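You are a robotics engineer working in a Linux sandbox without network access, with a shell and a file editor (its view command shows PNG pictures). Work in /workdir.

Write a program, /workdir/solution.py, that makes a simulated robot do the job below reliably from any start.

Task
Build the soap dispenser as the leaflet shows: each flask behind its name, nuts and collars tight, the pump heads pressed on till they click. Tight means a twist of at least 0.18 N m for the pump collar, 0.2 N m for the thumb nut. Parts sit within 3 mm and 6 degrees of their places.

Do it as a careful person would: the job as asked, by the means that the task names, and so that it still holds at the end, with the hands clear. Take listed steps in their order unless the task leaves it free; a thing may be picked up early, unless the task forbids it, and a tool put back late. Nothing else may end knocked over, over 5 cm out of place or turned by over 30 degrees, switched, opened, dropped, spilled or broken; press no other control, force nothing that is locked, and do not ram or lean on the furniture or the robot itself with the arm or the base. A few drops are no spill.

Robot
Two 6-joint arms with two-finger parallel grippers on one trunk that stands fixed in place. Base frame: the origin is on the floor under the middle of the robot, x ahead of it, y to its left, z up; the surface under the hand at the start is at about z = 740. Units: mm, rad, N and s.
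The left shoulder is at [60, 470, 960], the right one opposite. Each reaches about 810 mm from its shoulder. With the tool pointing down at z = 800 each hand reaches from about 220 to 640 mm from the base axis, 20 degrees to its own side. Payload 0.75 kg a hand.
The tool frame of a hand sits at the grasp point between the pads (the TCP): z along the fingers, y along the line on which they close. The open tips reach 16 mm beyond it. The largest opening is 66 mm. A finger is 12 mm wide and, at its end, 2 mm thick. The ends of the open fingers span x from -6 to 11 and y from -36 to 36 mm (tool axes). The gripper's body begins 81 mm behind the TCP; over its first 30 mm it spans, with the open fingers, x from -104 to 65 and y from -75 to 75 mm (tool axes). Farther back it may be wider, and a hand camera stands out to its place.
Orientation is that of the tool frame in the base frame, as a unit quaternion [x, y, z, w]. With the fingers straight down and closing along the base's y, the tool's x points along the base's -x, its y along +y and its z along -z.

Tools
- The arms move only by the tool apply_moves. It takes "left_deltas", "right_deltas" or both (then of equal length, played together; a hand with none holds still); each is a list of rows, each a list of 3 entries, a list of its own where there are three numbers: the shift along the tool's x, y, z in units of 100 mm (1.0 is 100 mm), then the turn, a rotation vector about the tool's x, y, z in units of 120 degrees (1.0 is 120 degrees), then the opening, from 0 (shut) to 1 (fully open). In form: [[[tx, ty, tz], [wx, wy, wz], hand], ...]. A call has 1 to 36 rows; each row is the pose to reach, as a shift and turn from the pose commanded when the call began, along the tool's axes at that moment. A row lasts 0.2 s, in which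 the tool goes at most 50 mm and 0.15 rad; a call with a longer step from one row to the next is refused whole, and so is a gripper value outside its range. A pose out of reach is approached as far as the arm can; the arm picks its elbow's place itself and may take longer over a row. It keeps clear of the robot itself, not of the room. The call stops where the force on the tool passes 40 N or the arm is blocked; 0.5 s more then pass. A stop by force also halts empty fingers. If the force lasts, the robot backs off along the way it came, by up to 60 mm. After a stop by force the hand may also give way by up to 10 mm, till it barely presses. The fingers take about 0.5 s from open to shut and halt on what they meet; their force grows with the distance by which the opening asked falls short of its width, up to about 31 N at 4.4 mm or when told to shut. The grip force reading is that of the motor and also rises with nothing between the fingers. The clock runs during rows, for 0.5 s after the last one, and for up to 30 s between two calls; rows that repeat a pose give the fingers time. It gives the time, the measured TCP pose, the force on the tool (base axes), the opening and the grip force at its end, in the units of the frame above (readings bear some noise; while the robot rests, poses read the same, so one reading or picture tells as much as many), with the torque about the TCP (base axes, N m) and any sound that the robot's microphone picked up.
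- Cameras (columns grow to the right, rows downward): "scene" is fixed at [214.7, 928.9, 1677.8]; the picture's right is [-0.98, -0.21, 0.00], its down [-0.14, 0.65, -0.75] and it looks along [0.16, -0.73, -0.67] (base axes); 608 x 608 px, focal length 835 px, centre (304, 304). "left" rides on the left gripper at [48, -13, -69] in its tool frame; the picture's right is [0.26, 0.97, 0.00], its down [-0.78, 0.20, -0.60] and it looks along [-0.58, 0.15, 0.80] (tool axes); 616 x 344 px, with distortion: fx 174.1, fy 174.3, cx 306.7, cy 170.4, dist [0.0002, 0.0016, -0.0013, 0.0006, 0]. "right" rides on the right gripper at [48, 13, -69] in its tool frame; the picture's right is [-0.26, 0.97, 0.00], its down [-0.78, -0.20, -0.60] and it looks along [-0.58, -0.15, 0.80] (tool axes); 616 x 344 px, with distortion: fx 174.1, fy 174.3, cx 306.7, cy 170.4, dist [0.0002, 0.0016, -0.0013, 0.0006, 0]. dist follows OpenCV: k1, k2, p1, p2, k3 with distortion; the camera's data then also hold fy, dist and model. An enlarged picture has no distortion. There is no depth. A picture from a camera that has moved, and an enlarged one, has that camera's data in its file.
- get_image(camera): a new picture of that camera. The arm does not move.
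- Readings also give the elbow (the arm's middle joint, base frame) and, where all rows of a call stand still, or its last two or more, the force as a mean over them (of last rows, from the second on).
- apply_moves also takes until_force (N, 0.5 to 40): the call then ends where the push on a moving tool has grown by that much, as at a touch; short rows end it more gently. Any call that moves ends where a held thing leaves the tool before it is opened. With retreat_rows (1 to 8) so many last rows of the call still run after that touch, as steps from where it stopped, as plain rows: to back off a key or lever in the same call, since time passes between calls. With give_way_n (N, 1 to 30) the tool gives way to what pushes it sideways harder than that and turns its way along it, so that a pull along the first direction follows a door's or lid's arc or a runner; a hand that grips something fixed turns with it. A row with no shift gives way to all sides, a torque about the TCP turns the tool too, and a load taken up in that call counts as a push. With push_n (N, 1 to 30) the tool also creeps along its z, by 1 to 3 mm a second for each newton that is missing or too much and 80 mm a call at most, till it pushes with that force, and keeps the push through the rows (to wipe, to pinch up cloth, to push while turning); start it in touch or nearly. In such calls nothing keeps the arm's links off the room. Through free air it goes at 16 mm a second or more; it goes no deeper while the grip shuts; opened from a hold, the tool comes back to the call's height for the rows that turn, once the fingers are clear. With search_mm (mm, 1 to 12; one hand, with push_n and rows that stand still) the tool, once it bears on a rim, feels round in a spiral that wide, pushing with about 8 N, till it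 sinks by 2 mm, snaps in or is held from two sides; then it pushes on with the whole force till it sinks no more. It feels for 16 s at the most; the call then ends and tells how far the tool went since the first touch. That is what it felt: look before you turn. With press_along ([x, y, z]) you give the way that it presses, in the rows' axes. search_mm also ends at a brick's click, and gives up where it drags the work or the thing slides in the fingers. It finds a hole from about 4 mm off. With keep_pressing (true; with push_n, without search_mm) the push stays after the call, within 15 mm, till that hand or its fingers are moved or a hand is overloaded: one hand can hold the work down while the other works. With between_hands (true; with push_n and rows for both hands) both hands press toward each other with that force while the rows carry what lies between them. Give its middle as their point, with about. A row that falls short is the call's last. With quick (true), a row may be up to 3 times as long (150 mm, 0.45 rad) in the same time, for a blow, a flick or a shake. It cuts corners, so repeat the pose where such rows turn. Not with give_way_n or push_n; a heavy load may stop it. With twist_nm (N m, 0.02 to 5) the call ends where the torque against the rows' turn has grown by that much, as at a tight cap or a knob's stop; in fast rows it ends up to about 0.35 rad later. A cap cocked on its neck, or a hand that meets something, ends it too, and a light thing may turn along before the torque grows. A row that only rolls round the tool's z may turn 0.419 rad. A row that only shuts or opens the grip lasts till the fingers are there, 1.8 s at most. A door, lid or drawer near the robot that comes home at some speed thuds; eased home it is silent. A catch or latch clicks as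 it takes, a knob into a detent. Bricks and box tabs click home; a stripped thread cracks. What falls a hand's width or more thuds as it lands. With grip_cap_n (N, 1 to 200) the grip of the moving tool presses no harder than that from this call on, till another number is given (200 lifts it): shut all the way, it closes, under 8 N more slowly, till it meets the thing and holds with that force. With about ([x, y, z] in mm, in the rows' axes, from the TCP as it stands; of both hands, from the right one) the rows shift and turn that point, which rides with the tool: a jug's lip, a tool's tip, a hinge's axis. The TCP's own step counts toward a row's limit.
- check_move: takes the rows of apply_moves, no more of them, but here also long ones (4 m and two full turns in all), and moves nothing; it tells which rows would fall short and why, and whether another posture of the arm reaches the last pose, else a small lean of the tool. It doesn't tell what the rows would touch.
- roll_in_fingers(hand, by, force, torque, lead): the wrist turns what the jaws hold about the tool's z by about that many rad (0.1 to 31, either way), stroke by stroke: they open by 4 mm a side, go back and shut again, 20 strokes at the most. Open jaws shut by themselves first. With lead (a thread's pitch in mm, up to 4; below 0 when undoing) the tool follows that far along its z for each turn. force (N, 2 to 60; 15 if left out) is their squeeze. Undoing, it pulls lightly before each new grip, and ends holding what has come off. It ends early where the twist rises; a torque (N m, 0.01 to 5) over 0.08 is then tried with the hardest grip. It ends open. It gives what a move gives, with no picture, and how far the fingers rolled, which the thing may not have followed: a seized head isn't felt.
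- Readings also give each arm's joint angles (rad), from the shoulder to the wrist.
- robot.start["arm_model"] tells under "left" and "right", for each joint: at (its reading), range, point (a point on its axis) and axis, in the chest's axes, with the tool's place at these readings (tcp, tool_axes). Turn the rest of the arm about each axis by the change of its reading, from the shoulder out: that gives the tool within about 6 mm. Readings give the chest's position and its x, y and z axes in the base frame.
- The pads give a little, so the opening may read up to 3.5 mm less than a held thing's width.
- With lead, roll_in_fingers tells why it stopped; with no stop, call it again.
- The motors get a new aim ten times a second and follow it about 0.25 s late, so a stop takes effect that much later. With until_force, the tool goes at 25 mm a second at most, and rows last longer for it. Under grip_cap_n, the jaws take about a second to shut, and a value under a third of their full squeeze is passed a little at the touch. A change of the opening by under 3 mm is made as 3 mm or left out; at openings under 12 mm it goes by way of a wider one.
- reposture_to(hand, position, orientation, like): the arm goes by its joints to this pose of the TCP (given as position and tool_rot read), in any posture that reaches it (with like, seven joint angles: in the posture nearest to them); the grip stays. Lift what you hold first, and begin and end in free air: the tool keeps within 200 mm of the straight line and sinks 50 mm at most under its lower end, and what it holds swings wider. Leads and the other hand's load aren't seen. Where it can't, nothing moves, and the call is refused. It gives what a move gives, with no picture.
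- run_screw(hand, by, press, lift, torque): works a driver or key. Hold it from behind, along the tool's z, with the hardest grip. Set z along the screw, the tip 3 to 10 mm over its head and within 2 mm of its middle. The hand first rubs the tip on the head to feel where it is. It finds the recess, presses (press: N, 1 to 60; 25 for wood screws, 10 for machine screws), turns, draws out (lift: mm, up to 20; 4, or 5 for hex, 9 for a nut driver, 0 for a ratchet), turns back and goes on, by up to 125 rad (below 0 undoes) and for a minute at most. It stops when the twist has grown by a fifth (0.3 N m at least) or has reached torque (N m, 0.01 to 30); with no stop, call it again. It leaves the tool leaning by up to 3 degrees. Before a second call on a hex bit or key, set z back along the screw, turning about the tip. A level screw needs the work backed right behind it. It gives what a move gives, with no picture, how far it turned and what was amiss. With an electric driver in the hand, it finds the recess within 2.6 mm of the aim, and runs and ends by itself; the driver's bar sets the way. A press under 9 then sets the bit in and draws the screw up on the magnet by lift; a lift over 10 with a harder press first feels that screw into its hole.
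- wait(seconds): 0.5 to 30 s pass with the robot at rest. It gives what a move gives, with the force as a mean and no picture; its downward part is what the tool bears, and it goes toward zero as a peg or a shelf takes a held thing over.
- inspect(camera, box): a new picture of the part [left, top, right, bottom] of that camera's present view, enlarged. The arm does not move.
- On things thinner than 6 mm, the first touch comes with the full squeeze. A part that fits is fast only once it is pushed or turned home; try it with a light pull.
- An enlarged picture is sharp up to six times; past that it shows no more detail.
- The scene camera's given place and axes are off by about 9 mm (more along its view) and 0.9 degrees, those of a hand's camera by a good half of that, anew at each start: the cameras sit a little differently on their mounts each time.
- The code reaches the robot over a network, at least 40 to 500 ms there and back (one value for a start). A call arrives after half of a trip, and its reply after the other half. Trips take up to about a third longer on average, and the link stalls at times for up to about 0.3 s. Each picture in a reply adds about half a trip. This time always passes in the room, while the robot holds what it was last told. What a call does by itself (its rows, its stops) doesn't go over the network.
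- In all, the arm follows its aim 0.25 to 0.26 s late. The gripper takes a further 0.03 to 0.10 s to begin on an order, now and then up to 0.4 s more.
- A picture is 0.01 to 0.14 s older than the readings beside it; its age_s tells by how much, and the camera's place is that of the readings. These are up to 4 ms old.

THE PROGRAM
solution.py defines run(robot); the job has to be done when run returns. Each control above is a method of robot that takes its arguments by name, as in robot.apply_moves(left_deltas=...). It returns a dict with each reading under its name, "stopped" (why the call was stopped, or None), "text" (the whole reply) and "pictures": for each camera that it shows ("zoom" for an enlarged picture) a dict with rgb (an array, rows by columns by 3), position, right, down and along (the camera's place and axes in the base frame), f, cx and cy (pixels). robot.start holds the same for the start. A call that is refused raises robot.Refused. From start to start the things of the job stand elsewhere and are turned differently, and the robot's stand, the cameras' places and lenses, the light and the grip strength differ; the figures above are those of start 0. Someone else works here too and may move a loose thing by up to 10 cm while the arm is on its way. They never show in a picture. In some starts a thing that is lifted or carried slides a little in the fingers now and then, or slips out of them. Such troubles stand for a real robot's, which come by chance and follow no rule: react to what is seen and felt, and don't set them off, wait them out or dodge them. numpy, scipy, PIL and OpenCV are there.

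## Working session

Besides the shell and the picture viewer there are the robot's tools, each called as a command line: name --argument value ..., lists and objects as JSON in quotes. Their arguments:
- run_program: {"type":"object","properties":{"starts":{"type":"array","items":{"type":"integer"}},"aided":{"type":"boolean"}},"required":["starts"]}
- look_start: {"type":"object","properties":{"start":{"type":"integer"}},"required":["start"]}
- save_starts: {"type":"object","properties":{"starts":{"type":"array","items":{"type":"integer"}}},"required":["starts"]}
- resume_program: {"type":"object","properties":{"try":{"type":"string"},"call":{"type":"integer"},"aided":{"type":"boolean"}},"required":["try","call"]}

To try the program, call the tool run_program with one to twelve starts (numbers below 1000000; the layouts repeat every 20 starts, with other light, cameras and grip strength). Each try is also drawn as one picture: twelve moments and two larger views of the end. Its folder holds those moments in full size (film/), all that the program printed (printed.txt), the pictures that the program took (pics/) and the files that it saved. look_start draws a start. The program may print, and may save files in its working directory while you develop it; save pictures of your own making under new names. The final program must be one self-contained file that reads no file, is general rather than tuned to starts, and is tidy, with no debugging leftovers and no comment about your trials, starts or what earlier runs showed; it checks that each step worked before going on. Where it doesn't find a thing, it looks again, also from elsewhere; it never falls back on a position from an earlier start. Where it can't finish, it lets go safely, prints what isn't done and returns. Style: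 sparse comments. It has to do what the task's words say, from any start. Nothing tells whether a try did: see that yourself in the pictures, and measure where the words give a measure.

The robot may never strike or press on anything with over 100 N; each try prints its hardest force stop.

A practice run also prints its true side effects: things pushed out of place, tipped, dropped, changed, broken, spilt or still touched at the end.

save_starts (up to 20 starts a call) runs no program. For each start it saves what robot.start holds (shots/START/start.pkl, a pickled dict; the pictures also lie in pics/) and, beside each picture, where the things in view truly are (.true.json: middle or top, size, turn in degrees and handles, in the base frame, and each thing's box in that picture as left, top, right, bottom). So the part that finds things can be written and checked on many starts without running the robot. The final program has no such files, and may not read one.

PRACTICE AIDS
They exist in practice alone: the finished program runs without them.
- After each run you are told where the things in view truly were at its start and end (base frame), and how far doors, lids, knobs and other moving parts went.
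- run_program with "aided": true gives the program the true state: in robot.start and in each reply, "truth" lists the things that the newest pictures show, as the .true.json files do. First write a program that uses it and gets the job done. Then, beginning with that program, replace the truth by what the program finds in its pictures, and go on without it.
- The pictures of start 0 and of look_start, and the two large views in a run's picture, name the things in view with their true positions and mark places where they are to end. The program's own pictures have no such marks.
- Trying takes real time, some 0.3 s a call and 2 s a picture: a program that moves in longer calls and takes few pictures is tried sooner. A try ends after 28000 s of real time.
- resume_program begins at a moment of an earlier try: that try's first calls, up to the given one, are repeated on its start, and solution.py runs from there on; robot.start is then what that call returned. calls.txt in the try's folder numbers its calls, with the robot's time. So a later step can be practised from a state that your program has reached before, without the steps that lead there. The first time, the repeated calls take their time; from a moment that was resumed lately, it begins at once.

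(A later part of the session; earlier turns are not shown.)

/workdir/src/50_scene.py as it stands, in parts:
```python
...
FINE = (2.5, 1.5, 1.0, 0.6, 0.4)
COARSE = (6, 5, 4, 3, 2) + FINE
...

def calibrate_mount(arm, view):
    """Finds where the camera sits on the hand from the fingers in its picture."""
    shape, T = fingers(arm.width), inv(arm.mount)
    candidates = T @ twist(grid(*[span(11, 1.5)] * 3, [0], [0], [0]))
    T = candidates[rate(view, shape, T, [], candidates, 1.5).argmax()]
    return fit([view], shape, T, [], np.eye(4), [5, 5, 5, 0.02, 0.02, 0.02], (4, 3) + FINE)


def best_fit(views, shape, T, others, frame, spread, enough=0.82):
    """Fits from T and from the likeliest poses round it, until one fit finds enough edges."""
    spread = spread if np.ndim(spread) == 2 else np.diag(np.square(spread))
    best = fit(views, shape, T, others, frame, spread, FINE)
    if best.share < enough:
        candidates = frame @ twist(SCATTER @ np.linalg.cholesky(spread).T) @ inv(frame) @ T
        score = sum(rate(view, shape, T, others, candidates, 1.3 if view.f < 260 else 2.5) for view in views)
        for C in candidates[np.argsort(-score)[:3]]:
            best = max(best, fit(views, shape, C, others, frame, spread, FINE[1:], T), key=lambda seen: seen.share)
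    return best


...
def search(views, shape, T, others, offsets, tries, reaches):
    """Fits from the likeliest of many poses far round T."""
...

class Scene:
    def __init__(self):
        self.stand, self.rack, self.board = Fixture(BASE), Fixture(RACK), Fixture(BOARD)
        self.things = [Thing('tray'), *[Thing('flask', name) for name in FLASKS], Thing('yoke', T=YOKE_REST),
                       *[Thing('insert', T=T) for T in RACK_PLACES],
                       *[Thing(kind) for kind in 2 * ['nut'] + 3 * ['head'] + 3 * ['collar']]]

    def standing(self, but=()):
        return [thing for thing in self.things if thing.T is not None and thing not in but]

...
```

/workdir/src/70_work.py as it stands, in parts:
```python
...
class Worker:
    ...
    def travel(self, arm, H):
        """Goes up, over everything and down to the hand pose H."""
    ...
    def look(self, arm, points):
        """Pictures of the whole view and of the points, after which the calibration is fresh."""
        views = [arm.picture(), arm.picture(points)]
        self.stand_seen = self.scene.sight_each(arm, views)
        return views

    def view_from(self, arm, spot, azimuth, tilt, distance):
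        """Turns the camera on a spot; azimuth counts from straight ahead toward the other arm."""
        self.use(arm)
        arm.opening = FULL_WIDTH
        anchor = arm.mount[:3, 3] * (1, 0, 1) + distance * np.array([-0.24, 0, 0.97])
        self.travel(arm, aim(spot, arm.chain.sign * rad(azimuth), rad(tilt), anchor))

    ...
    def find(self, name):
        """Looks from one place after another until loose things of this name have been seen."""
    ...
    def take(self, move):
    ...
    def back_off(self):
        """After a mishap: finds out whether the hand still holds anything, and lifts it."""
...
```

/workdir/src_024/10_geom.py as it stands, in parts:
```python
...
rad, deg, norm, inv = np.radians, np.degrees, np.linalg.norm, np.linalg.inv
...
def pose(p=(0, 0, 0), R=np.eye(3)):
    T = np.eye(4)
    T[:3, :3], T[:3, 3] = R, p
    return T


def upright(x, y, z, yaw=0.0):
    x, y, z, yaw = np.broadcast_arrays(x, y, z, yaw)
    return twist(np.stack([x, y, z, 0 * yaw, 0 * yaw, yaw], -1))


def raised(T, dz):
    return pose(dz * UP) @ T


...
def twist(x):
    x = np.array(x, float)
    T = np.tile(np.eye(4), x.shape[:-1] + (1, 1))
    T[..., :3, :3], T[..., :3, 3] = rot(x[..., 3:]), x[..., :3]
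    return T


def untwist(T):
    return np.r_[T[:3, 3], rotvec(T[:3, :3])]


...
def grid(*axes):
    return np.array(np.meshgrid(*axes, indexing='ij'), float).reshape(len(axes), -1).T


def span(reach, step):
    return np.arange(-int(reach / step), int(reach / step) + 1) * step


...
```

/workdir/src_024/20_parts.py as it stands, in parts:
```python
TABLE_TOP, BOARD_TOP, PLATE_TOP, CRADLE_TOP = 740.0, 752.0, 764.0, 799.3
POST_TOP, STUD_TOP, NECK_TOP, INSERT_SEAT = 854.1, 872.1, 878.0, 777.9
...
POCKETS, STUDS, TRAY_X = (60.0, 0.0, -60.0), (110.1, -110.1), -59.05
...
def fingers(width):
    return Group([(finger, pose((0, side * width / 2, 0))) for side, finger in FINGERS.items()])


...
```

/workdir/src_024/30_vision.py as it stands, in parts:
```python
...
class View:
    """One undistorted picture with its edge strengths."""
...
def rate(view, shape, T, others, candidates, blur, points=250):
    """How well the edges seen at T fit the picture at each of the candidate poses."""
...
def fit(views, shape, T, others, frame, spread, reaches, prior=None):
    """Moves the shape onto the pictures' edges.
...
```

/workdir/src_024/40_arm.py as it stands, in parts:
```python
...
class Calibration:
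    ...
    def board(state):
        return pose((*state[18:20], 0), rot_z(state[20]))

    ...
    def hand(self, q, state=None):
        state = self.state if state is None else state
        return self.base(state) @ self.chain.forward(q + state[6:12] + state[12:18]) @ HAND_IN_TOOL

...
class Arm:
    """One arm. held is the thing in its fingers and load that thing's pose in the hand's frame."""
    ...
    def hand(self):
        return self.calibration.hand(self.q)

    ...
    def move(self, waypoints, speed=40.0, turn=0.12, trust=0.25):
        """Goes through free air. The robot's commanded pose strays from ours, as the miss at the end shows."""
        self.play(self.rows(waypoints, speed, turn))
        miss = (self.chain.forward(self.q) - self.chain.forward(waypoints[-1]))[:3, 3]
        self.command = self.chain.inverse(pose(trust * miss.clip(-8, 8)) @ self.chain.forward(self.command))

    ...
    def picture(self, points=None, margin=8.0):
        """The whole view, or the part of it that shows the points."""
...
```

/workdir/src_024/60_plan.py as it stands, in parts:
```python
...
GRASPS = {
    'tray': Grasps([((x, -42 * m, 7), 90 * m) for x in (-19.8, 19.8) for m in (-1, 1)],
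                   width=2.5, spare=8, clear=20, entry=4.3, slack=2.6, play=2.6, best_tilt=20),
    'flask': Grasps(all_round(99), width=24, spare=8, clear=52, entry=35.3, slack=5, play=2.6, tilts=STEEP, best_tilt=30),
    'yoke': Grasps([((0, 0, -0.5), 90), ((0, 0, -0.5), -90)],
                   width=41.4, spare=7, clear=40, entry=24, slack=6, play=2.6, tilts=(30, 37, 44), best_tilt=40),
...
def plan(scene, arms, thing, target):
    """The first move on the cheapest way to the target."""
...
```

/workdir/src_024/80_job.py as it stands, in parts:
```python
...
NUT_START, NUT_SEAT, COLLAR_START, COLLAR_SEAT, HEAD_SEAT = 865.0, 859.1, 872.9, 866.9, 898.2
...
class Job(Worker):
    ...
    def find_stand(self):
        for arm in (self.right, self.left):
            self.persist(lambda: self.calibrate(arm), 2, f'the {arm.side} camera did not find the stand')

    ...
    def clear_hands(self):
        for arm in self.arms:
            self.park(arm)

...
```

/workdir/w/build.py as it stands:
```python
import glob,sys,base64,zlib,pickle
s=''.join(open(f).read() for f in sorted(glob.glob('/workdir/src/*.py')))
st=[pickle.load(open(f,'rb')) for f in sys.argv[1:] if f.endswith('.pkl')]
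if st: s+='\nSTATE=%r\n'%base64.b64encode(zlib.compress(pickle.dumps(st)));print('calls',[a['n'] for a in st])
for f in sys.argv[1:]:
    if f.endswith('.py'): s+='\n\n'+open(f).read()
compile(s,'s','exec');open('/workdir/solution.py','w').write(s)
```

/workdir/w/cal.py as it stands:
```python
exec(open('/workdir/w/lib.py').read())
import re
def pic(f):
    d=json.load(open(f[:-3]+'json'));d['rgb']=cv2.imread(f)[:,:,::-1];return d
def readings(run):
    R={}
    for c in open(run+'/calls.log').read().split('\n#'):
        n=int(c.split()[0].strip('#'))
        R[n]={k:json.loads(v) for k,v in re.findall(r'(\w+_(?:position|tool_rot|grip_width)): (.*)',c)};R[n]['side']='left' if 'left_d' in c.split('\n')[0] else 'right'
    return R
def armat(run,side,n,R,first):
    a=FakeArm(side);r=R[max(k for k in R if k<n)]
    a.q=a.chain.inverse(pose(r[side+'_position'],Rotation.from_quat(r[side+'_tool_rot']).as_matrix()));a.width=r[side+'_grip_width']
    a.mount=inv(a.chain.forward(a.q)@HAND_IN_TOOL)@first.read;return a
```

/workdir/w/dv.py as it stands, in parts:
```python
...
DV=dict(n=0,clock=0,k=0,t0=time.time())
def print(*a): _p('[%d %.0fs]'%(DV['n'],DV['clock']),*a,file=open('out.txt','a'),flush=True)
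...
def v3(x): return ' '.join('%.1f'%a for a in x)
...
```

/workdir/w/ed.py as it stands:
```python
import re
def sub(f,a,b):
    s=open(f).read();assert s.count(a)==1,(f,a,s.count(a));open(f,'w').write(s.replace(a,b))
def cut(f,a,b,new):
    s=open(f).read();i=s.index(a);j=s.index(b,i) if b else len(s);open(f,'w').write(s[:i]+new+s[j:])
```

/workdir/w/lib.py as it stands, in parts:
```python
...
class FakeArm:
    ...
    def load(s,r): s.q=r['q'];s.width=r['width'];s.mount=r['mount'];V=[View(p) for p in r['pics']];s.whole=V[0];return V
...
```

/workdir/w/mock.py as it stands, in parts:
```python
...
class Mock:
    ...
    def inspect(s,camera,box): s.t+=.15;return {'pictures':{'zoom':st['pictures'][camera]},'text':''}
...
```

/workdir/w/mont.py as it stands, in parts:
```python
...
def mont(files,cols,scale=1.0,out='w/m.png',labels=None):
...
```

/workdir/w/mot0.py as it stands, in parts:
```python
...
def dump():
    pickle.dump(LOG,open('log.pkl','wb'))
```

```bash
cd /workdir; cat > /tmp/e.py <<'E'
exec(open('w/ed.py').read())
f='src/50_scene.py'
cut(f,'def calibrate_mount','def best_fit','')
sub(f,'''class Scene:
''','''def calibrate_mount(arm, view):
    """Finds where the camera sits on the hand from the fingers in its picture."""
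    shape, T = fingers(arm.width), inv(arm.mount)
    rough = search([view], shape, T, [], grid(*[span(24, 2)] * 3, [0], [0], [0]), 6, COARSE[3:]).T
    return fit([view], shape, rough, [], np.eye(4), [5, 5, 5, 0.02, 0.02, 0.02], FINE, pose(rough[:3, 3], T[:3, :3]))


class Scene:
''')
E
cat > /tmp/c3.py <<'E'
exec(open('/workdir/w/cal.py').read())
def old(arm, view):
    shape, T = fingers(arm.width), inv(arm.mount)
    candidates = T @ twist(grid(*[span(11, 1.5)] * 3, [0], [0], [0]))
    T = candidates[rate(view, shape, T, [], candidates, 1.5).argmax()]
    return fit([view], shape, T, [], np.eye(4), [5, 5, 5, 0.02, 0.02, 0.02], (4, 3) + FINE)
rng=np.random.default_rng(1);W=[]
for run in sorted(glob.glob('/workdir/runs/02[345]_*')):
    R=readings(run);V=View(pic(run+'/pics/006_zoom.png'));a=armat(run,'right',5,R,V);m0=a.mount.copy();ref=old(a,V);o=[]
    for k in range(3):
        a.mount=pose(rng.normal(size=3)*4*(k>0))@m0;t=time.time();m=calibrate_mount(a,V);t=time.time()-t;d=untwist(inv(ref.T)@m.T);W.append([m.share,norm(d[:3]),deg(norm(d[3:])),t])
W=np.array(W);print(W.min(0),np.median(W,0),W.max(0))
E
python3 /tmp/e.py; python3 /tmp/c3.py; w/seg.sh 025_start96 245 352 260 | grep -vE "sight|survey|flask|back_off|tray" | head -50
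```

```text
[0.94 0.   0.   0.34] [0.98 0.   0.   0.38] [0.99 0.02 0.02 0.45]
[245 241s]   match head 0.95/244 -0.2 0.5 -0.2 0.0 0.0 0.0 @ -121.1 -244.0 752.0
[246 241s]   match head 0.85/214 -0.2 -0.3 0.1 0.0 0.0 1.2 @ -121.0 -180.0 752.0
[247 241s]   match head 0.94/249 -0.0 1.2 -0.4 -0.0 -0.1 0.6 @ -121.3 -308.0 752.0
[248 241s]   match collar 0.90/163 2.7 -0.6 -0.4 0.0 -0.0 0.0 @ -53.0 -180.2 752.0
[249 241s]   match collar 0.94/194 2.6 -1.9 -0.1 0.0 0.0 0.0 @ -56.2 -258.1 752.0
[250 241s]   match collar 0.19/14 2.2 -0.0 0.3 -0.0 0.0 -0.0 @ 103.1 -147.5 740.0
[251 241s]   match collar 0.91/193 2.3 -0.9 0.0 0.0 0.1 0.0 @ -53.3 -306.2 752.0
[251 241s] reach_for yoke left cost 4.0 direct True tilt 30 az -90 at -205.9 0.2 764.0
[255 258s]   match yoke 1.00/248 0.0 0.0 0.0 -0.1 0.0 -0.0 @ -205.6 0.6 764.0
[258 261s]   match yoke 0.99/262 0.0 -0.2 -0.3 -0.1 0.0 0.0 @ -205.5 0.5 764.0
[263 266s] reach_for -> None 0.5 -0.9 -0.8
[265 268s] take -> None width 41.3
[266 270s]    TEXT stopped in row 5 (left hand): the held thing left the tool; the commanded pose is now the measured one
[266 270s] Trying again: the left arm was stopped: stopped in row 5 (left hand): the held thing left the tool; the commanded pose is now the measured one
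[274 280s]   match collar 0.95/130 -0.4 1.3 -0.4 0.0 -0.1 0.0 @ -53.2 -259.7 752.0
[275 280s]   match collar 0.89/122 -0.1 1.1 -1.0 -0.0 -0.0 0.0 @ -50.5 -306.8 752.0
[276 280s]   match yoke 0.56/177 -3.8 28.6 -0.1 -0.0 0.0 2.2 @ -205.6 0.5 764.0
[277 280s]   match yoke 0.12/32 -6.6 -10.5 -0.3 -0.0 0.0 1.4 @ 79.6 -92.1 740.0
[278 280s]   match yoke 0.15/24 25.3 23.5 0.3 -0.0 0.0 -0.8 @ 99.6 -80.1 740.0
[279 280s]   match yoke 0.16/30 35.4 22.6 0.3 0.0 -0.1 0.1 @ 75.6 -92.1 752.0
[283 292s]   match collar 0.91/239 -0.3 0.5 -0.3 0.1 -0.1 -0.0 @ -49.0 -180.8 752.0
[284 292s]   match collar 0.93/244 -0.3 0.4 -0.3 0.0 -0.2 0.0 @ -51.8 -260.1 752.0
[285 292s]   match yoke 0.36/114 0.7 3.4 0.2 -0.0 -0.0 0.1 @ 108.5 -239.5 740.0
[286 292s]   match yoke 0.38/128 1.3 -24.8 -1.4 0.1 0.2 -2.5 @ 104.4 -219.5 740.0
[287 292s]   match yoke 0.34/110 0.8 2.1 0.1 -0.1 0.0 2.8 @ 108.5 -235.5 740.0
[288 292s]   match yoke 0.36/115 0.8 22.7 -0.0 -0.0 -0.0 0.2 @ 108.6 -255.5 740.0
[292 303s]   match collar 0.90/165 0.2 -0.2 -0.5 -0.0 -0.0 0.0 @ -49.5 -180.7 752.0
[293 303s]   match collar 0.95/194 0.3 -0.4 -0.4 0.0 0.0 0.0 @ -52.5 -260.0 752.0
[294 303s]   match yoke 0.30/193 0.6 -36.9 0.2 -0.0 0.0 2.3 @ -205.9 -0.4 764.0
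[295 303s]   match yoke 0.41/307 -3.3 -3.1 2.9 -0.0 -0.1 2.3 @ -164.6 -4.3 752.0
[296 303s]   match yoke 0.06/12 -0.3 -3.4 -0.5 0.0 -0.0 0.2 @ 43.1 188.1 752.0
[297 303s]   match yoke 0.40/270 1.2 0.1 0.5 -0.0 -0.0 -0.9 @ -124.6 -0.2 752.0
[301 317s]   match yoke 0.34/92 -6.4 24.1 1.0 -0.0 0.0 0.3 @ -205.8 -0.1 764.0
[302 317s]   match yoke 0.25/111 21.3 6.6 0.1 -0.0 0.0 -0.3 @ -51.6 -363.7 740.0
[303 317s]   match yoke 0.24/102 0.3 6.6 0.1 -0.0 0.0 -0.3 @ -67.6 -363.8 740.0
[304 317s]   match yoke 0.25/107 -0.4 6.7 0.1 -0.0 0.0 -0.3 @ -87.6 -363.8 740.0
[309 330s]   match yoke 0.43/181 -3.2 -0.5 -0.3 0.0 -0.0 2.5 @ -205.2 -1.3 764.0
[310 330s]   match yoke 0.46/348 -3.3 5.5 2.8 0.1 -0.1 -0.6 @ -163.8 -13.1 752.0
[311 330s]   match yoke 0.33/208 -2.9 46.3 -0.6 0.0 -0.0 0.3 @ -159.5 -73.1 752.0
[312 330s]   match yoke 0.45/342 0.4 -5.6 -7.5 0.1 0.4 -0.4 @ -163.9 -1.1 752.0
[316 342s]   match yoke 0.68/141 22.5 -1.5 0.2 0.1 -0.0 -0.1 @ -100.1 107.3 752.0
[317 342s]   match yoke 0.69/143 22.6 6.1 -0.4 0.0 -0.1 -3.2 @ -100.1 99.3 752.0
[318 342s]   match yoke 0.22/102 -1.6 5.6 -1.6 -0.1 0.0 -0.2 @ 4.5 -264.5 752.0
[319 342s]   match yoke 0.24/109 -1.7 5.0 -1.9 -0.0 0.0 0.1 @ 4.4 -228.5 752.0
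[323 352s]   match yoke 0.29/181 -4.7 45.4 0.4 -0.1 -0.0 2.4 @ -204.6 -1.0 764.0
[324 352s]   match yoke 0.70/463 -0.5 42.3 7.9 0.1 0.2 0.2 @ -258.9 -221.1 740.0
[325 352s]   match yoke 0.44/329 -5.1 2.8 3.3 0.0 -0.1 -0.8 @ -163.3 -9.0 752.0
[326 352s]   match yoke 0.66/493 -0.5 4.5 7.8 -0.0 0.2 0.2 @ -259.0 -197.1 740.0
[330 366s]   match yoke 0.25/107 0.1 -1.2 0.0 -0.0 -0.0 -0.0 @ -51.4 356.4 740.0
[331 366s]   match yoke 0.24/103 0.0 -1.1 0.0 0.0 -0.0 -0.0 @ -67.4 356.4 740.0
```

View /workdir/runs/025_start96/film.png

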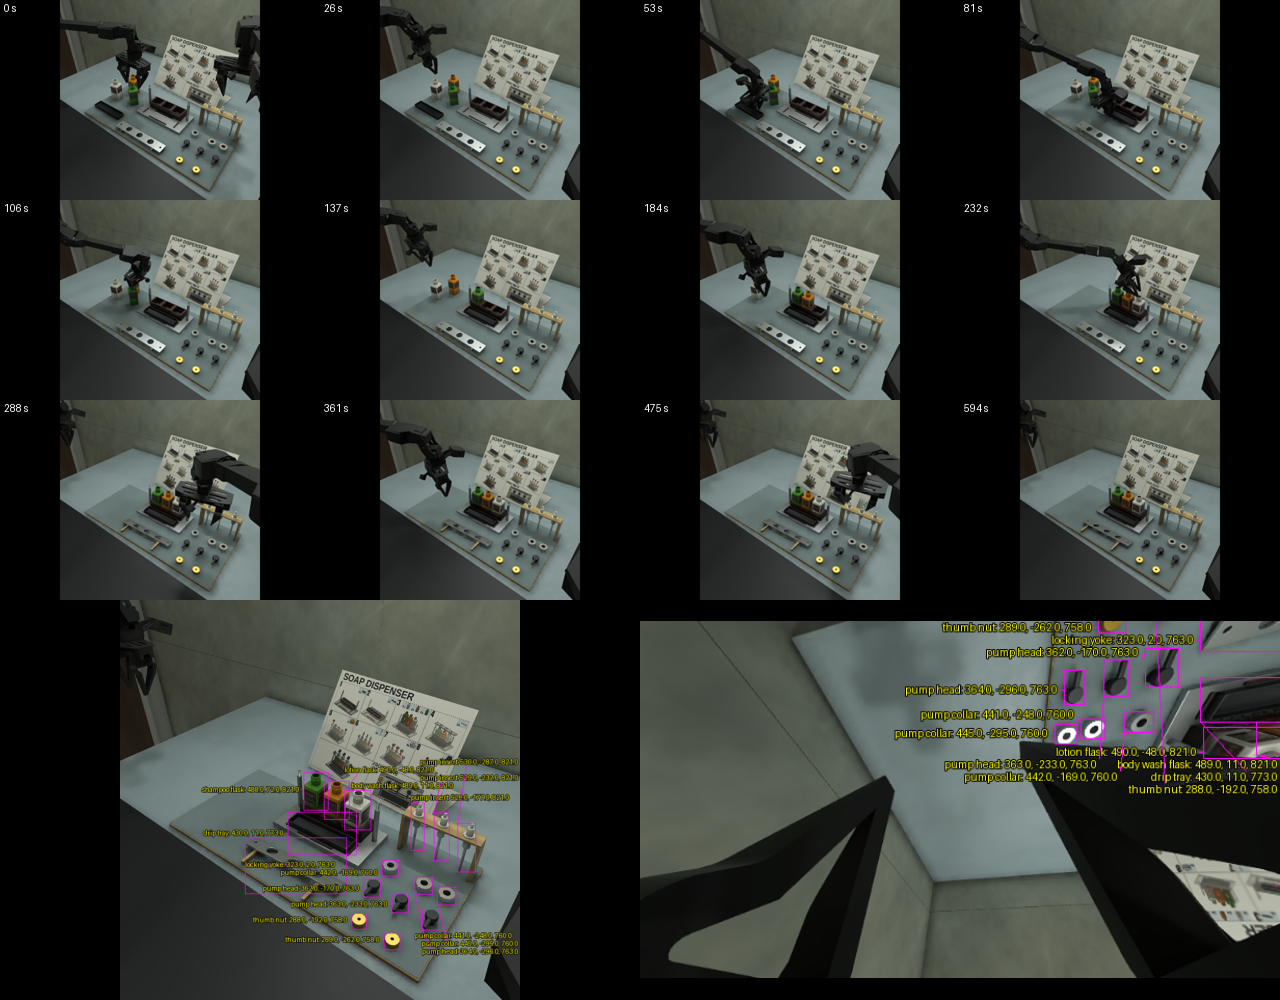

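```bash
cd /workdir; cat > w/e8.py <<'E'
# drop every part early in its carry, then save survey mosaics
RNG=np.random.default_rng(int(time.time()*1000)%2**31)
def drop(W,move):
    A=move.arm;keep=Arm.play
    def play(self,path,openings=None,**k):
        n=min(int(RNG.integers(3,7)),len(path)-1);w=min(GRASPS[move.thing.kind].opening+6,66)
        return keep(self,path[:n+1],[0]*(n-1)+[w]*2)
    Arm.play=play
    try: W.travel(A,raised(move.target,GRASPS[move.thing.kind].clear+14)@inv(A.load))
    except Trouble as t: print('drop trouble',t)
    finally: Arm.play=keep
    print('DROPPED',move.thing.name,v3((A.hand@A.load)[:3,3]))
SEATS={'nut':upright(0,-110,NUT_START),'collar':upright(0,0,COLLAR_START),'head':upright(0,0,HEAD_SEAT),'insert':upright(0,0,INSERT_SEAT),'yoke':upright(0,0,POST_TOP),'tray':upright(TRAY_X,0,PLATE_TOP),'flask':upright(0,0,PLATE_TOP)}
def mosaic(A):
    V=A.picture();w,h=V.size;out=[dict(rgb=V.rgb,f=V.f,cx=V.centre[0]+.5,cy=V.centre[1]+.5)]
    for x in (50,222,394):
        for y in (0,96):
            v=View(A.robot.inspect(camera=A.side,box=[x,y,x+180,y+101])['pictures']['zoom']);out.append(dict(rgb=v.rgb,f=v.f,cx=v.centre[0]+.5,cy=v.centre[1]+.5))
    return dict(pics=out,camera=A.camera,mount=A.mount,width=A.width,side=A.side,truth=DV.get('truth'))
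def main(W):
    W.find_stand()
    for n in ('tray','shampoo flask','nut','collar'): W.find(n)
    S=W.scene;th=[t for k in('collar','head','nut','insert','yoke','tray') for t in S.things if t.kind==k]+[S.things[int(RNG.integers(1,4))]]
    for t in th:
        if t.T is None: continue
        try:
            m=plan(S,W.arms,t,SEATS[t.kind])
            if not np.isfinite(m.cost): continue
            W.take(m);m.target=pose((SEATS[t.kind]-m.target)[:3,3])@m.target;drop(W,m);m.arm.held=None
        except Trouble as e:
            print('trouble',e);W.back_off()
    REC=[]
    for A in W.arms:
        s=-A.chain.sign
        for spot,az,tilt in (((-130,240*s,760),10,8),((-20,245*s,790),10,18),((-150,30*s,760),25,10),((-60,280*s,770),50,10)):
            W.view_from(A,spot,az,tilt,310);W.look(A,np.array(spot)+grid((-110,110),(-130,130),[0]));REC.append(mosaic(A))
    pickle.dump(dict(rec=REC,board=S.board.T,cal=[{k:getattr(A.calibration,k) for k in('start','last','state','cov')} for A in W.arms]),open('drops.pkl','wb'));W.clear_hands()
E
python3 w/build.py w/dv.py w/e8.py && python3 w/mock.py 3 | tail -n 3
```

```text
[196 239s] DROPPED shampoo flask -31.4 149.4 927.1
[278 274s] END real 8 moves 0 pics 0
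sim 274 s, cpu 8 s
```

run_program --starts '[40,41,42,43,44,45,46,47]' --aided true

```text
start 40: the program ran to its end; ended at 356 s after 314 calls; force stops 0; side effects: none; picture: runs/026_start40/film.png
truly, at the start (base frame, mm): shampoo flask middle [415.0, 245.0, 809.0], turned -93.0 degrees; pump insert middle [525.0, -141.0, 821.0], turned -88.0 degrees; body wash flask middle [503.0, 299.0, 809.0], turned -87.0 degrees; pump insert middle [527.0, -196.0, 821.0], turned -88.0 degrees; lotion flask middle [400.0, 317.0, 809.0], turned -16.0 degrees; pump insert middle [529.0, -251.0, 821.0], turned -88.0 degrees; locking yoke middle [278.0, 40.0, 766.0], turned -88.0 degrees; drip tray middle [309.0, 281.0, 761.0], turned -88.0 degrees; pump collar middle [440.0, -134.0, 760.0], turned -88.0 degrees; pump head middle [359.0, -137.0, 763.0], turned -88.0 degrees; pump collar middle [442.0, -197.0, 760.0], turned -88.0 degrees; pump head middle [361.0, -200.0, 763.0], turned -88.0 degrees; pump collar middle [444.0, -260.0, 760.0], turned -88.0 degrees; pump head middle [364.0, -263.0, 763.0], turned -88.0 degrees; thumb nut middle [286.0, -160.0, 758.0], turned -88.0 degrees; thumb nut middle [288.0, -230.0, 758.0], turned -88.0 degrees
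truly, at the end (base frame, mm): shampoo flask middle [516.0, 240.0, 774.0], turned 32.0 degrees; pump insert middle [577.0, -39.0, 754.0], turned -42.0 degrees; body wash flask middle [503.0, 299.0, 809.0], turned -87.0 degrees; pump insert middle [534.0, -130.0, 861.0], turned -57.0 degrees; lotion flask middle [400.0, 317.0, 809.0], turned -16.0 degrees; pump insert middle [527.0, -196.0, 821.0], turned -54.0 degrees; locking yoke middle [278.0, 39.0, 766.0], turned -88.0 degrees; drip tray middle [306.0, 279.0, 761.0], turned -88.0 degrees; pump collar middle [441.0, -133.0, 760.0], turned -87.0 degrees; pump head middle [359.0, -135.0, 763.0], turned -87.0 degrees; pump collar middle [445.0, -197.0, 760.0], turned -87.0 degrees; pump head middle [300.0, -205.0, 763.0], turned -85.0 degrees; pump collar middle [447.0, -253.0, 760.0], turned -85.0 degrees; pump head middle [365.0, -263.0, 763.0], turned -88.0 degrees; thumb nut middle [289.0, -158.0, 758.0], turned -88.0 degrees; thumb nut middle [291.0, -230.0, 758.0], turned -87.0 degrees

start 41: the program ran to its end; ended at 344 s after 320 calls; force stops 0; side effects: none; picture: runs/026_start41/film.png
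truly, at the start (base frame, mm): shampoo flask middle [497.0, 306.0, 809.0], turned -96.0 degrees; pump insert middle [584.0, -85.0, 821.0], turned -91.0 degrees; body wash flask middle [588.0, 355.0, 809.0], turned -90.0 degrees; pump insert middle [583.0, -140.0, 821.0], turned -91.0 degrees; lotion flask middle [499.0, 396.0, 809.0], turned -84.0 degrees; pump insert middle [582.0, -195.0, 821.0], turned -91.0 degrees; locking yoke middle [348.0, 109.0, 766.0], turned -91.0 degrees; drip tray middle [365.0, 331.0, 761.0], turned 44.0 degrees; pump collar middle [499.0, -74.0, 760.0], turned -91.0 degrees; pump head middle [419.0, -72.0, 763.0], turned -91.0 degrees; pump collar middle [498.0, -137.0, 760.0], turned -91.0 degrees; pump head middle [417.0, -135.0, 763.0], turned -91.0 degrees; pump collar middle [497.0, -200.0, 760.0], turned -91.0 degrees; pump head middle [416.0, -198.0, 763.0], turned -91.0 degrees; thumb nut middle [324.0, -86.0, 758.0], turned -178.0 degrees; thumb nut middle [342.0, -160.0, 758.0], turned -91.0 degrees
truly, at the end (base frame, mm): shampoo flask middle [495.0, 303.0, 809.0], turned -96.0 degrees; pump insert middle [646.0, 19.0, 754.0], turned -47.0 degrees; body wash flask middle [588.0, 355.0, 809.0], turned -90.0 degrees; pump insert middle [582.0, -140.0, 821.0], turned -90.0 degrees; lotion flask middle [499.0, 396.0, 809.0], turned -84.0 degrees; pump insert middle [642.0, -18.0, 756.0], turned -163.0 degrees; locking yoke middle [357.0, 101.0, 766.0], turned -94.0 degrees; drip tray middle [362.0, 331.0, 761.0], turned 43.0 degrees; pump collar middle [500.0, -77.0, 760.0], turned -72.0 degrees; pump head middle [419.0, -68.0, 763.0], turned -92.0 degrees; pump collar middle [450.0, -155.0, 760.0], turned -52.0 degrees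; pump head middle [414.0, -135.0, 763.0], turned -95.0 degrees; pump collar middle [528.0, -132.0, 760.0], turned -92.0 degrees; pump head middle [414.0, -199.0, 763.0], turned -91.0 degrees; thumb nut middle [326.0, -87.0, 758.0], turned -177.0 degrees; thumb nut middle [341.0, -160.0, 758.0], turned -91.0 degrees

start 42: the program ran to its end; ended at 290 s after 327 calls; force stops 0; side effects: none; picture: runs/026_start42/film.png
truly, at the start (base frame, mm): shampoo flask middle [496.0, 226.0, 809.0], turned -97.0 degrees; pump insert middle [574.0, -168.0, 821.0], turned -92.0 degrees; body wash flask middle [588.0, 272.0, 809.0], turned -91.0 degrees; pump insert middle [572.0, -223.0, 821.0], turned -92.0 degrees; lotion flask middle [500.0, 316.0, 809.0], turned -85.0 degrees; pump insert middle [569.0, -278.0, 821.0], turned -92.0 degrees; locking yoke middle [342.0, 32.0, 766.0], turned -92.0 degrees; drip tray middle [393.0, 270.0, 761.0], turned -92.0 degrees; pump collar middle [489.0, -154.0, 760.0], turned -92.0 degrees; pump head middle [409.0, -151.0, 763.0], turned -92.0 degrees; pump collar middle [487.0, -217.0, 760.0], turned -92.0 degrees; pump head middle [406.0, -214.0, 763.0], turned -92.0 degrees; pump collar middle [472.0, -277.0, 760.0], turned -13.0 degrees; pump head middle [403.0, -277.0, 763.0], turned -92.0 degrees; thumb nut middle [334.0, -167.0, 758.0], turned -92.0 degrees; thumb nut middle [333.0, -256.0, 758.0], turned 45.0 degrees
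truly, at the end (base frame, mm): shampoo flask middle [437.0, 158.0, 780.0], turned -48.0 degrees; pump insert middle [574.0, -168.0, 821.0], turned -85.0 degrees; body wash flask middle [588.0, 272.0, 809.0], turned -91.0 degrees; pump insert middle [631.0, -212.0, 748.0], turned -39.0 degrees; lotion flask middle [500.0, 316.0, 809.0], turned -85.0 degrees; pump insert middle [665.0, -265.0, 753.0], turned 124.0 degrees; locking yoke middle [344.0, 35.0, 766.0], turned -91.0 degrees; drip tray middle [389.0, 269.0, 761.0], turned -93.0 degrees; pump collar middle [476.0, -191.0, 768.0], turned 59.0 degrees; pump head middle [429.0, -188.0, 763.0], turned 53.0 degrees; pump collar middle [486.0, -219.0, 760.0], turned -92.0 degrees; pump head middle [408.0, -210.0, 763.0], turned -96.0 degrees; pump collar middle [477.0, -272.0, 760.0], turned -13.0 degrees; pump head middle [404.0, -276.0, 763.0], turned -93.0 degrees; thumb nut middle [336.0, -169.0, 758.0], turned -92.0 degrees; thumb nut middle [336.0, -255.0, 758.0], turned 45.0 degrees

start 43: the program ran to its end; ended at 286 s after 323 calls; force stops 0; side effects: none; picture: runs/026_start43/film.png
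truly, at the start (base frame, mm): shampoo flask middle [492.0, 290.0, 809.0], turned -54.0 degrees; pump insert middle [571.0, -89.0, 821.0], turned -89.0 degrees; body wash flask middle [562.0, 351.0, 809.0], turned -88.0 degrees; pump insert middle [572.0, -144.0, 821.0], turned -89.0 degrees; lotion flask middle [465.0, 371.0, 809.0], turned 136.0 degrees; pump insert middle [572.0, -199.0, 821.0], turned -89.0 degrees; locking yoke middle [329.0, 98.0, 766.0], turned -89.0 degrees; drip tray middle [328.0, 323.0, 761.0], turned -53.0 degrees; pump collar middle [490.0, -68.0, 760.0], turned 23.0 degrees; pump head middle [419.0, -80.0, 763.0], turned -62.0 degrees; pump collar middle [487.0, -143.0, 760.0], turned -89.0 degrees; pump head middle [429.0, -142.0, 763.0], turned -157.0 degrees; pump collar middle [487.0, -206.0, 760.0], turned -89.0 degrees; pump head middle [427.0, -218.0, 763.0], turned -26.0 degrees; thumb nut middle [339.0, -93.0, 758.0], turned 34.0 degrees; thumb nut middle [351.0, -167.0, 758.0], turned -175.0 degrees
truly, at the end (base frame, mm): shampoo flask middle [492.0, 289.0, 809.0], turned -56.0 degrees; body wash flask middle [557.0, 250.0, 782.0], turned -90.0 degrees; lotion flask middle [465.0, 371.0, 809.0], turned 136.0 degrees; locking yoke middle [326.0, 102.0, 766.0], turned -90.0 degrees; drip tray middle [325.0, 322.0, 761.0], turned -54.0 degrees; pump collar middle [487.0, -67.0, 760.0], turned 23.0 degrees; pump head middle [419.0, -83.0, 763.0], turned -62.0 degrees; pump collar middle [498.0, -117.0, 760.0], turned -83.0 degrees; pump head middle [427.0, -145.0, 763.0], turned -157.0 degrees; pump collar middle [485.0, -206.0, 760.0], turned -89.0 degrees; pump head middle [427.0, -216.0, 763.0], turned -26.0 degrees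; thumb nut middle [340.0, -93.0, 758.0], turned 35.0 degrees; thumb nut middle [351.0, -166.0, 758.0], turned -175.0 degrees

start 44: the program ran to its end; ended at 303 s after 318 calls; force stops 0; side effects: none; picture: runs/026_start44/film.png
truly, at the start (base frame, mm): shampoo flask middle [457.0, 222.0, 809.0], turned -92.0 degrees; pump insert middle [571.0, -163.0, 821.0], turned -87.0 degrees; body wash flask middle [544.0, 276.0, 809.0], turned -86.0 degrees; pump insert middle [574.0, -218.0, 821.0], turned -87.0 degrees; lotion flask middle [465.0, 301.0, 809.0], turned 12.0 degrees; pump insert middle [577.0, -273.0, 821.0], turned -87.0 degrees; locking yoke middle [322.0, 15.0, 766.0], turned -87.0 degrees; drip tray middle [374.0, 204.0, 761.0], turned 92.0 degrees; pump collar middle [486.0, -157.0, 760.0], turned -87.0 degrees; pump head middle [405.0, -161.0, 763.0], turned -87.0 degrees; pump collar middle [471.0, -217.0, 760.0], turned -26.0 degrees; pump head middle [408.0, -224.0, 763.0], turned -87.0 degrees; pump collar middle [492.0, -283.0, 760.0], turned -87.0 degrees; pump head middle [411.0, -287.0, 763.0], turned -87.0 degrees; thumb nut middle [332.0, -185.0, 758.0], turned -87.0 degrees; thumb nut middle [335.0, -255.0, 758.0], turned -87.0 degrees
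truly, at the end (base frame, mm): shampoo flask middle [402.0, 161.0, 791.0], turned -80.0 degrees; pump insert middle [621.0, -35.0, 748.0], turned -153.0 degrees; body wash flask middle [544.0, 276.0, 809.0], turned -86.0 degrees; pump insert middle [623.0, -108.0, 754.0], turned -24.0 degrees; lotion flask middle [465.0, 301.0, 809.0], turned 12.0 degrees; pump insert middle [633.0, -235.0, 748.0], turned 129.0 degrees; locking yoke middle [319.0, 18.0, 766.0], turned -86.0 degrees; drip tray middle [372.0, 204.0, 761.0], turned 92.0 degrees; pump collar middle [486.0, -157.0, 760.0], turned -86.0 degrees; pump head middle [388.0, -187.0, 763.0], turned 73.0 degrees; pump collar middle [470.0, -216.0, 760.0], turned -26.0 degrees; pump head middle [403.0, -211.0, 762.0], turned -111.0 degrees; pump collar middle [496.0, -277.0, 760.0], turned -86.0 degrees; pump head middle [419.0, -280.0, 763.0], turned -90.0 degrees; thumb nut middle [333.0, -186.0, 758.0], turned -87.0 degrees; thumb nut middle [333.0, -255.0, 758.0], turned -88.0 degrees

start 45: the program ran to its end; ended at 282 s after 324 calls; force stops 0; side effects: none; picture: runs/026_start45/film.png
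truly, at the start (base frame, mm): shampoo flask middle [526.0, 183.0, 809.0], turned -100.0 degrees; pump insert middle [590.0, -213.0, 821.0], turned -95.0 degrees; body wash flask middle [620.0, 226.0, 809.0], turned -94.0 degrees; pump insert middle [585.0, -268.0, 821.0], turned -95.0 degrees; lotion flask middle [549.0, 282.0, 809.0], turned -118.0 degrees; pump insert middle [581.0, -323.0, 821.0], turned -95.0 degrees; locking yoke middle [366.0, -5.0, 766.0], turned -95.0 degrees; drip tray middle [425.0, 231.0, 761.0], turned -95.0 degrees; pump collar middle [506.0, -197.0, 760.0], turned -95.0 degrees; pump head middle [425.0, -190.0, 763.0], turned -95.0 degrees; pump collar middle [501.0, -259.0, 760.0], turned -95.0 degrees; pump head middle [420.0, -253.0, 763.0], turned -95.0 degrees; pump collar middle [496.0, -322.0, 760.0], turned -95.0 degrees; pump head middle [415.0, -316.0, 763.0], turned -95.0 degrees; thumb nut middle [369.0, -195.0, 758.0], turned 92.0 degrees; thumb nut middle [355.0, -271.0, 758.0], turned -99.0 degrees
truly, at the end (base frame, mm): shampoo flask middle [465.0, 115.0, 783.0], turned -70.0 degrees; pump insert middle [588.0, -218.0, 849.0], turned -100.0 degrees; body wash flask middle [620.0, 226.0, 809.0], turned -94.0 degrees; pump insert middle [647.0, -190.0, 751.0], turned -179.0 degrees; lotion flask middle [549.0, 282.0, 809.0], turned -118.0 degrees; pump insert middle [575.0, -322.0, 850.0], turned 9.0 degrees; locking yoke middle [412.0, 12.0, 761.0], turned -95.0 degrees; drip tray middle [422.0, 228.0, 761.0], turned -96.0 degrees; pump collar middle [504.0, -196.0, 760.0], turned -94.0 degrees; pump head middle [427.0, -190.0, 763.0], turned -93.0 degrees; pump collar middle [502.0, -257.0, 760.0], turned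 -93.0 degrees; pump head middle [405.0, -286.0, 763.0], turned 58.0 degrees; pump collar middle [451.0, -332.0, 760.0], turned -62.0 degrees; pump head middle [368.0, -380.0, 749.0], turned -114.0 degrees; thumb nut middle [370.0, -194.0, 758.0], turned 93.0 degrees; thumb nut middle [354.0, -270.0, 758.0], turned -98.0 degrees

start 46: the program ran to its end; ended at 443 s after 325 calls; force stops 0; side effects: none; picture: runs/026_start46/film.png
truly, at the start (base frame, mm): shampoo flask middle [463.0, 190.0, 809.0], turned -66.0 degrees; pump insert middle [513.0, -197.0, 821.0], turned -96.0 degrees; body wash flask middle [557.0, 241.0, 809.0], turned -95.0 degrees; pump insert middle [507.0, -251.0, 821.0], turned -96.0 degrees; lotion flask middle [472.0, 291.0, 809.0], turned -89.0 degrees; pump insert middle [501.0, -306.0, 821.0], turned -96.0 degrees; locking yoke middle [296.0, 19.0, 766.0], turned -96.0 degrees; drip tray middle [380.0, 228.0, 761.0], turned -94.0 degrees; pump collar middle [430.0, -177.0, 760.0], turned -96.0 degrees; pump head middle [367.0, -172.0, 763.0], turned -75.0 degrees; pump collar middle [423.0, -240.0, 760.0], turned -96.0 degrees; pump head middle [342.0, -231.0, 763.0], turned -96.0 degrees; pump collar middle [415.0, -303.0, 760.0], turned -96.0 degrees; pump head middle [335.0, -294.0, 763.0], turned -96.0 degrees; thumb nut middle [267.0, -194.0, 758.0], turned -93.0 degrees; thumb nut middle [265.0, -249.0, 758.0], turned -96.0 degrees
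truly, at the end (base frame, mm): shampoo flask middle [400.0, 106.0, 784.0], turned -7.0 degrees; pump insert middle [513.0, -197.0, 821.0], turned -89.0 degrees; body wash flask middle [557.0, 241.0, 809.0], turned -95.0 degrees; pump insert middle [607.0, -268.0, 753.0], turned 91.0 degrees; lotion flask middle [472.0, 291.0, 809.0], turned -89.0 degrees; pump insert middle [563.0, -311.0, 754.0], turned -120.0 degrees; locking yoke middle [333.0, 22.0, 762.0], turned -97.0 degrees; drip tray middle [385.0, 220.0, 761.0], turned -86.0 degrees; pump collar middle [427.0, -186.0, 760.0], turned -96.0 degrees; pump head middle [369.0, -209.0, 763.0], turned 82.0 degrees; pump collar middle [421.0, -245.0, 760.0], turned -96.0 degrees; pump head middle [345.0, -228.0, 763.0], turned -95.0 degrees; pump collar middle [415.0, -304.0, 760.0], turned -96.0 degrees; pump head middle [322.0, -339.0, 751.0], turned 67.0 degrees; thumb nut middle [270.0, -195.0, 758.0], turned -95.0 degrees; thumb nut middle [268.0, -250.0, 758.0], turned -97.0 degrees

start 47: the program ran to its end; ended at 319 s after 315 calls; force stops 0; side effects: none; picture: runs/026_start47/film.png
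truly, at the start (base frame, mm): shampoo flask middle [484.0, 226.0, 809.0], turned 19.0 degrees; pump insert middle [607.0, -146.0, 821.0], turned -89.0 degrees; body wash flask middle [591.0, 294.0, 809.0], turned -88.0 degrees; pump insert middle [609.0, -201.0, 821.0], turned -89.0 degrees; lotion flask middle [500.0, 331.0, 809.0], turned -82.0 degrees; pump insert middle [610.0, -256.0, 821.0], turned -89.0 degrees; locking yoke middle [362.0, 38.0, 766.0], turned -89.0 degrees; drip tray middle [340.0, 270.0, 761.0], turned -112.0 degrees; pump collar middle [522.0, -138.0, 760.0], turned -89.0 degrees; pump head middle [427.0, -144.0, 763.0], turned -161.0 degrees; pump collar middle [524.0, -201.0, 760.0], turned -89.0 degrees; pump head middle [443.0, -203.0, 763.0], turned -89.0 degrees; pump collar middle [512.0, -273.0, 760.0], turned 141.0 degrees; pump head middle [445.0, -266.0, 763.0], turned -89.0 degrees; thumb nut middle [353.0, -172.0, 758.0], turned -81.0 degrees; thumb nut middle [370.0, -232.0, 758.0], turned -89.0 degrees
truly, at the end (base frame, mm): shampoo flask middle [484.0, 226.0, 809.0], turned 19.0 degrees; body wash flask middle [591.0, 294.0, 809.0], turned -88.0 degrees; pump insert middle [609.0, -202.0, 821.0], turned -77.0 degrees; lotion flask middle [427.0, 269.0, 774.0], turned -50.0 degrees; pump insert middle [610.0, -257.0, 821.0], turned -79.0 degrees; locking yoke middle [360.0, 38.0, 766.0], turned -87.0 degrees; drip tray middle [338.0, 270.0, 761.0], turned -111.0 degrees; pump collar middle [496.0, -154.0, 760.0], turned -19.0 degrees; pump head middle [421.0, -92.0, 763.0], turned -163.0 degrees; pump head middle [442.0, -204.0, 763.0], turned -89.0 degrees; pump collar middle [508.0, -269.0, 760.0], turned 133.0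 degrees; pump head middle [443.0, -267.0, 763.0], turned -89.0 degrees; thumb nut middle [352.0, -172.0, 758.0], turned -82.0 degrees; thumb nut middle [366.0, -236.0, 758.0], turned -86.0 degrees
```

```bash
cd /workdir; ls runs/026_start40/film; python3 - <<'E'
import cv2,glob,sys
sys.path.insert(0,'w');from mont import mont
import pickle
d=pickle.load(open('runs/026_start42/drops.pkl','rb'));print(d['rec'][0]['truth'] if not isinstance(d['rec'][0]['truth'],list) else d['rec'][0]['truth'][:2])
ims=[]
for s in range(40,48):
    d=pickle.load(open('runs/026_start%d/drops.pkl'%s,'rb'))
    for k in (0,4,5): ims.append((255*(d['rec'][k]['pics'][0]['rgb'][:230,60:540,::-1]/255.)**.7).astype('uint8'))
mont(ims,3,1.05,'/tmp/m.png',[str(40+k//3) for k in range(24)])
E
```

```text
00_0s.png
01_23s.png
02_42s.png
03_63s.png
04_79s.png
05_102s.png
06_121s.png
07_159s.png
08_190s.png
09_238s.png
10_288s.png
11_356s.png
[{'name': 'shampoo flask', 'centre': [437.0, 158.0, 780.0], 'size': [44.0, 44.0, 114.0], 'yaw': -48.0, 'tilt': 90, 'foot_top_z': [751.0, 808.0]}, {'name': 'pump insert', 'centre': [574.0, -168.0, 821.0], 'size': [23.0, 23.0, 131.0], 'yaw': -85.0, 'tilt': 0, 'foot_top_z': [756.0, 887.0]}]
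```

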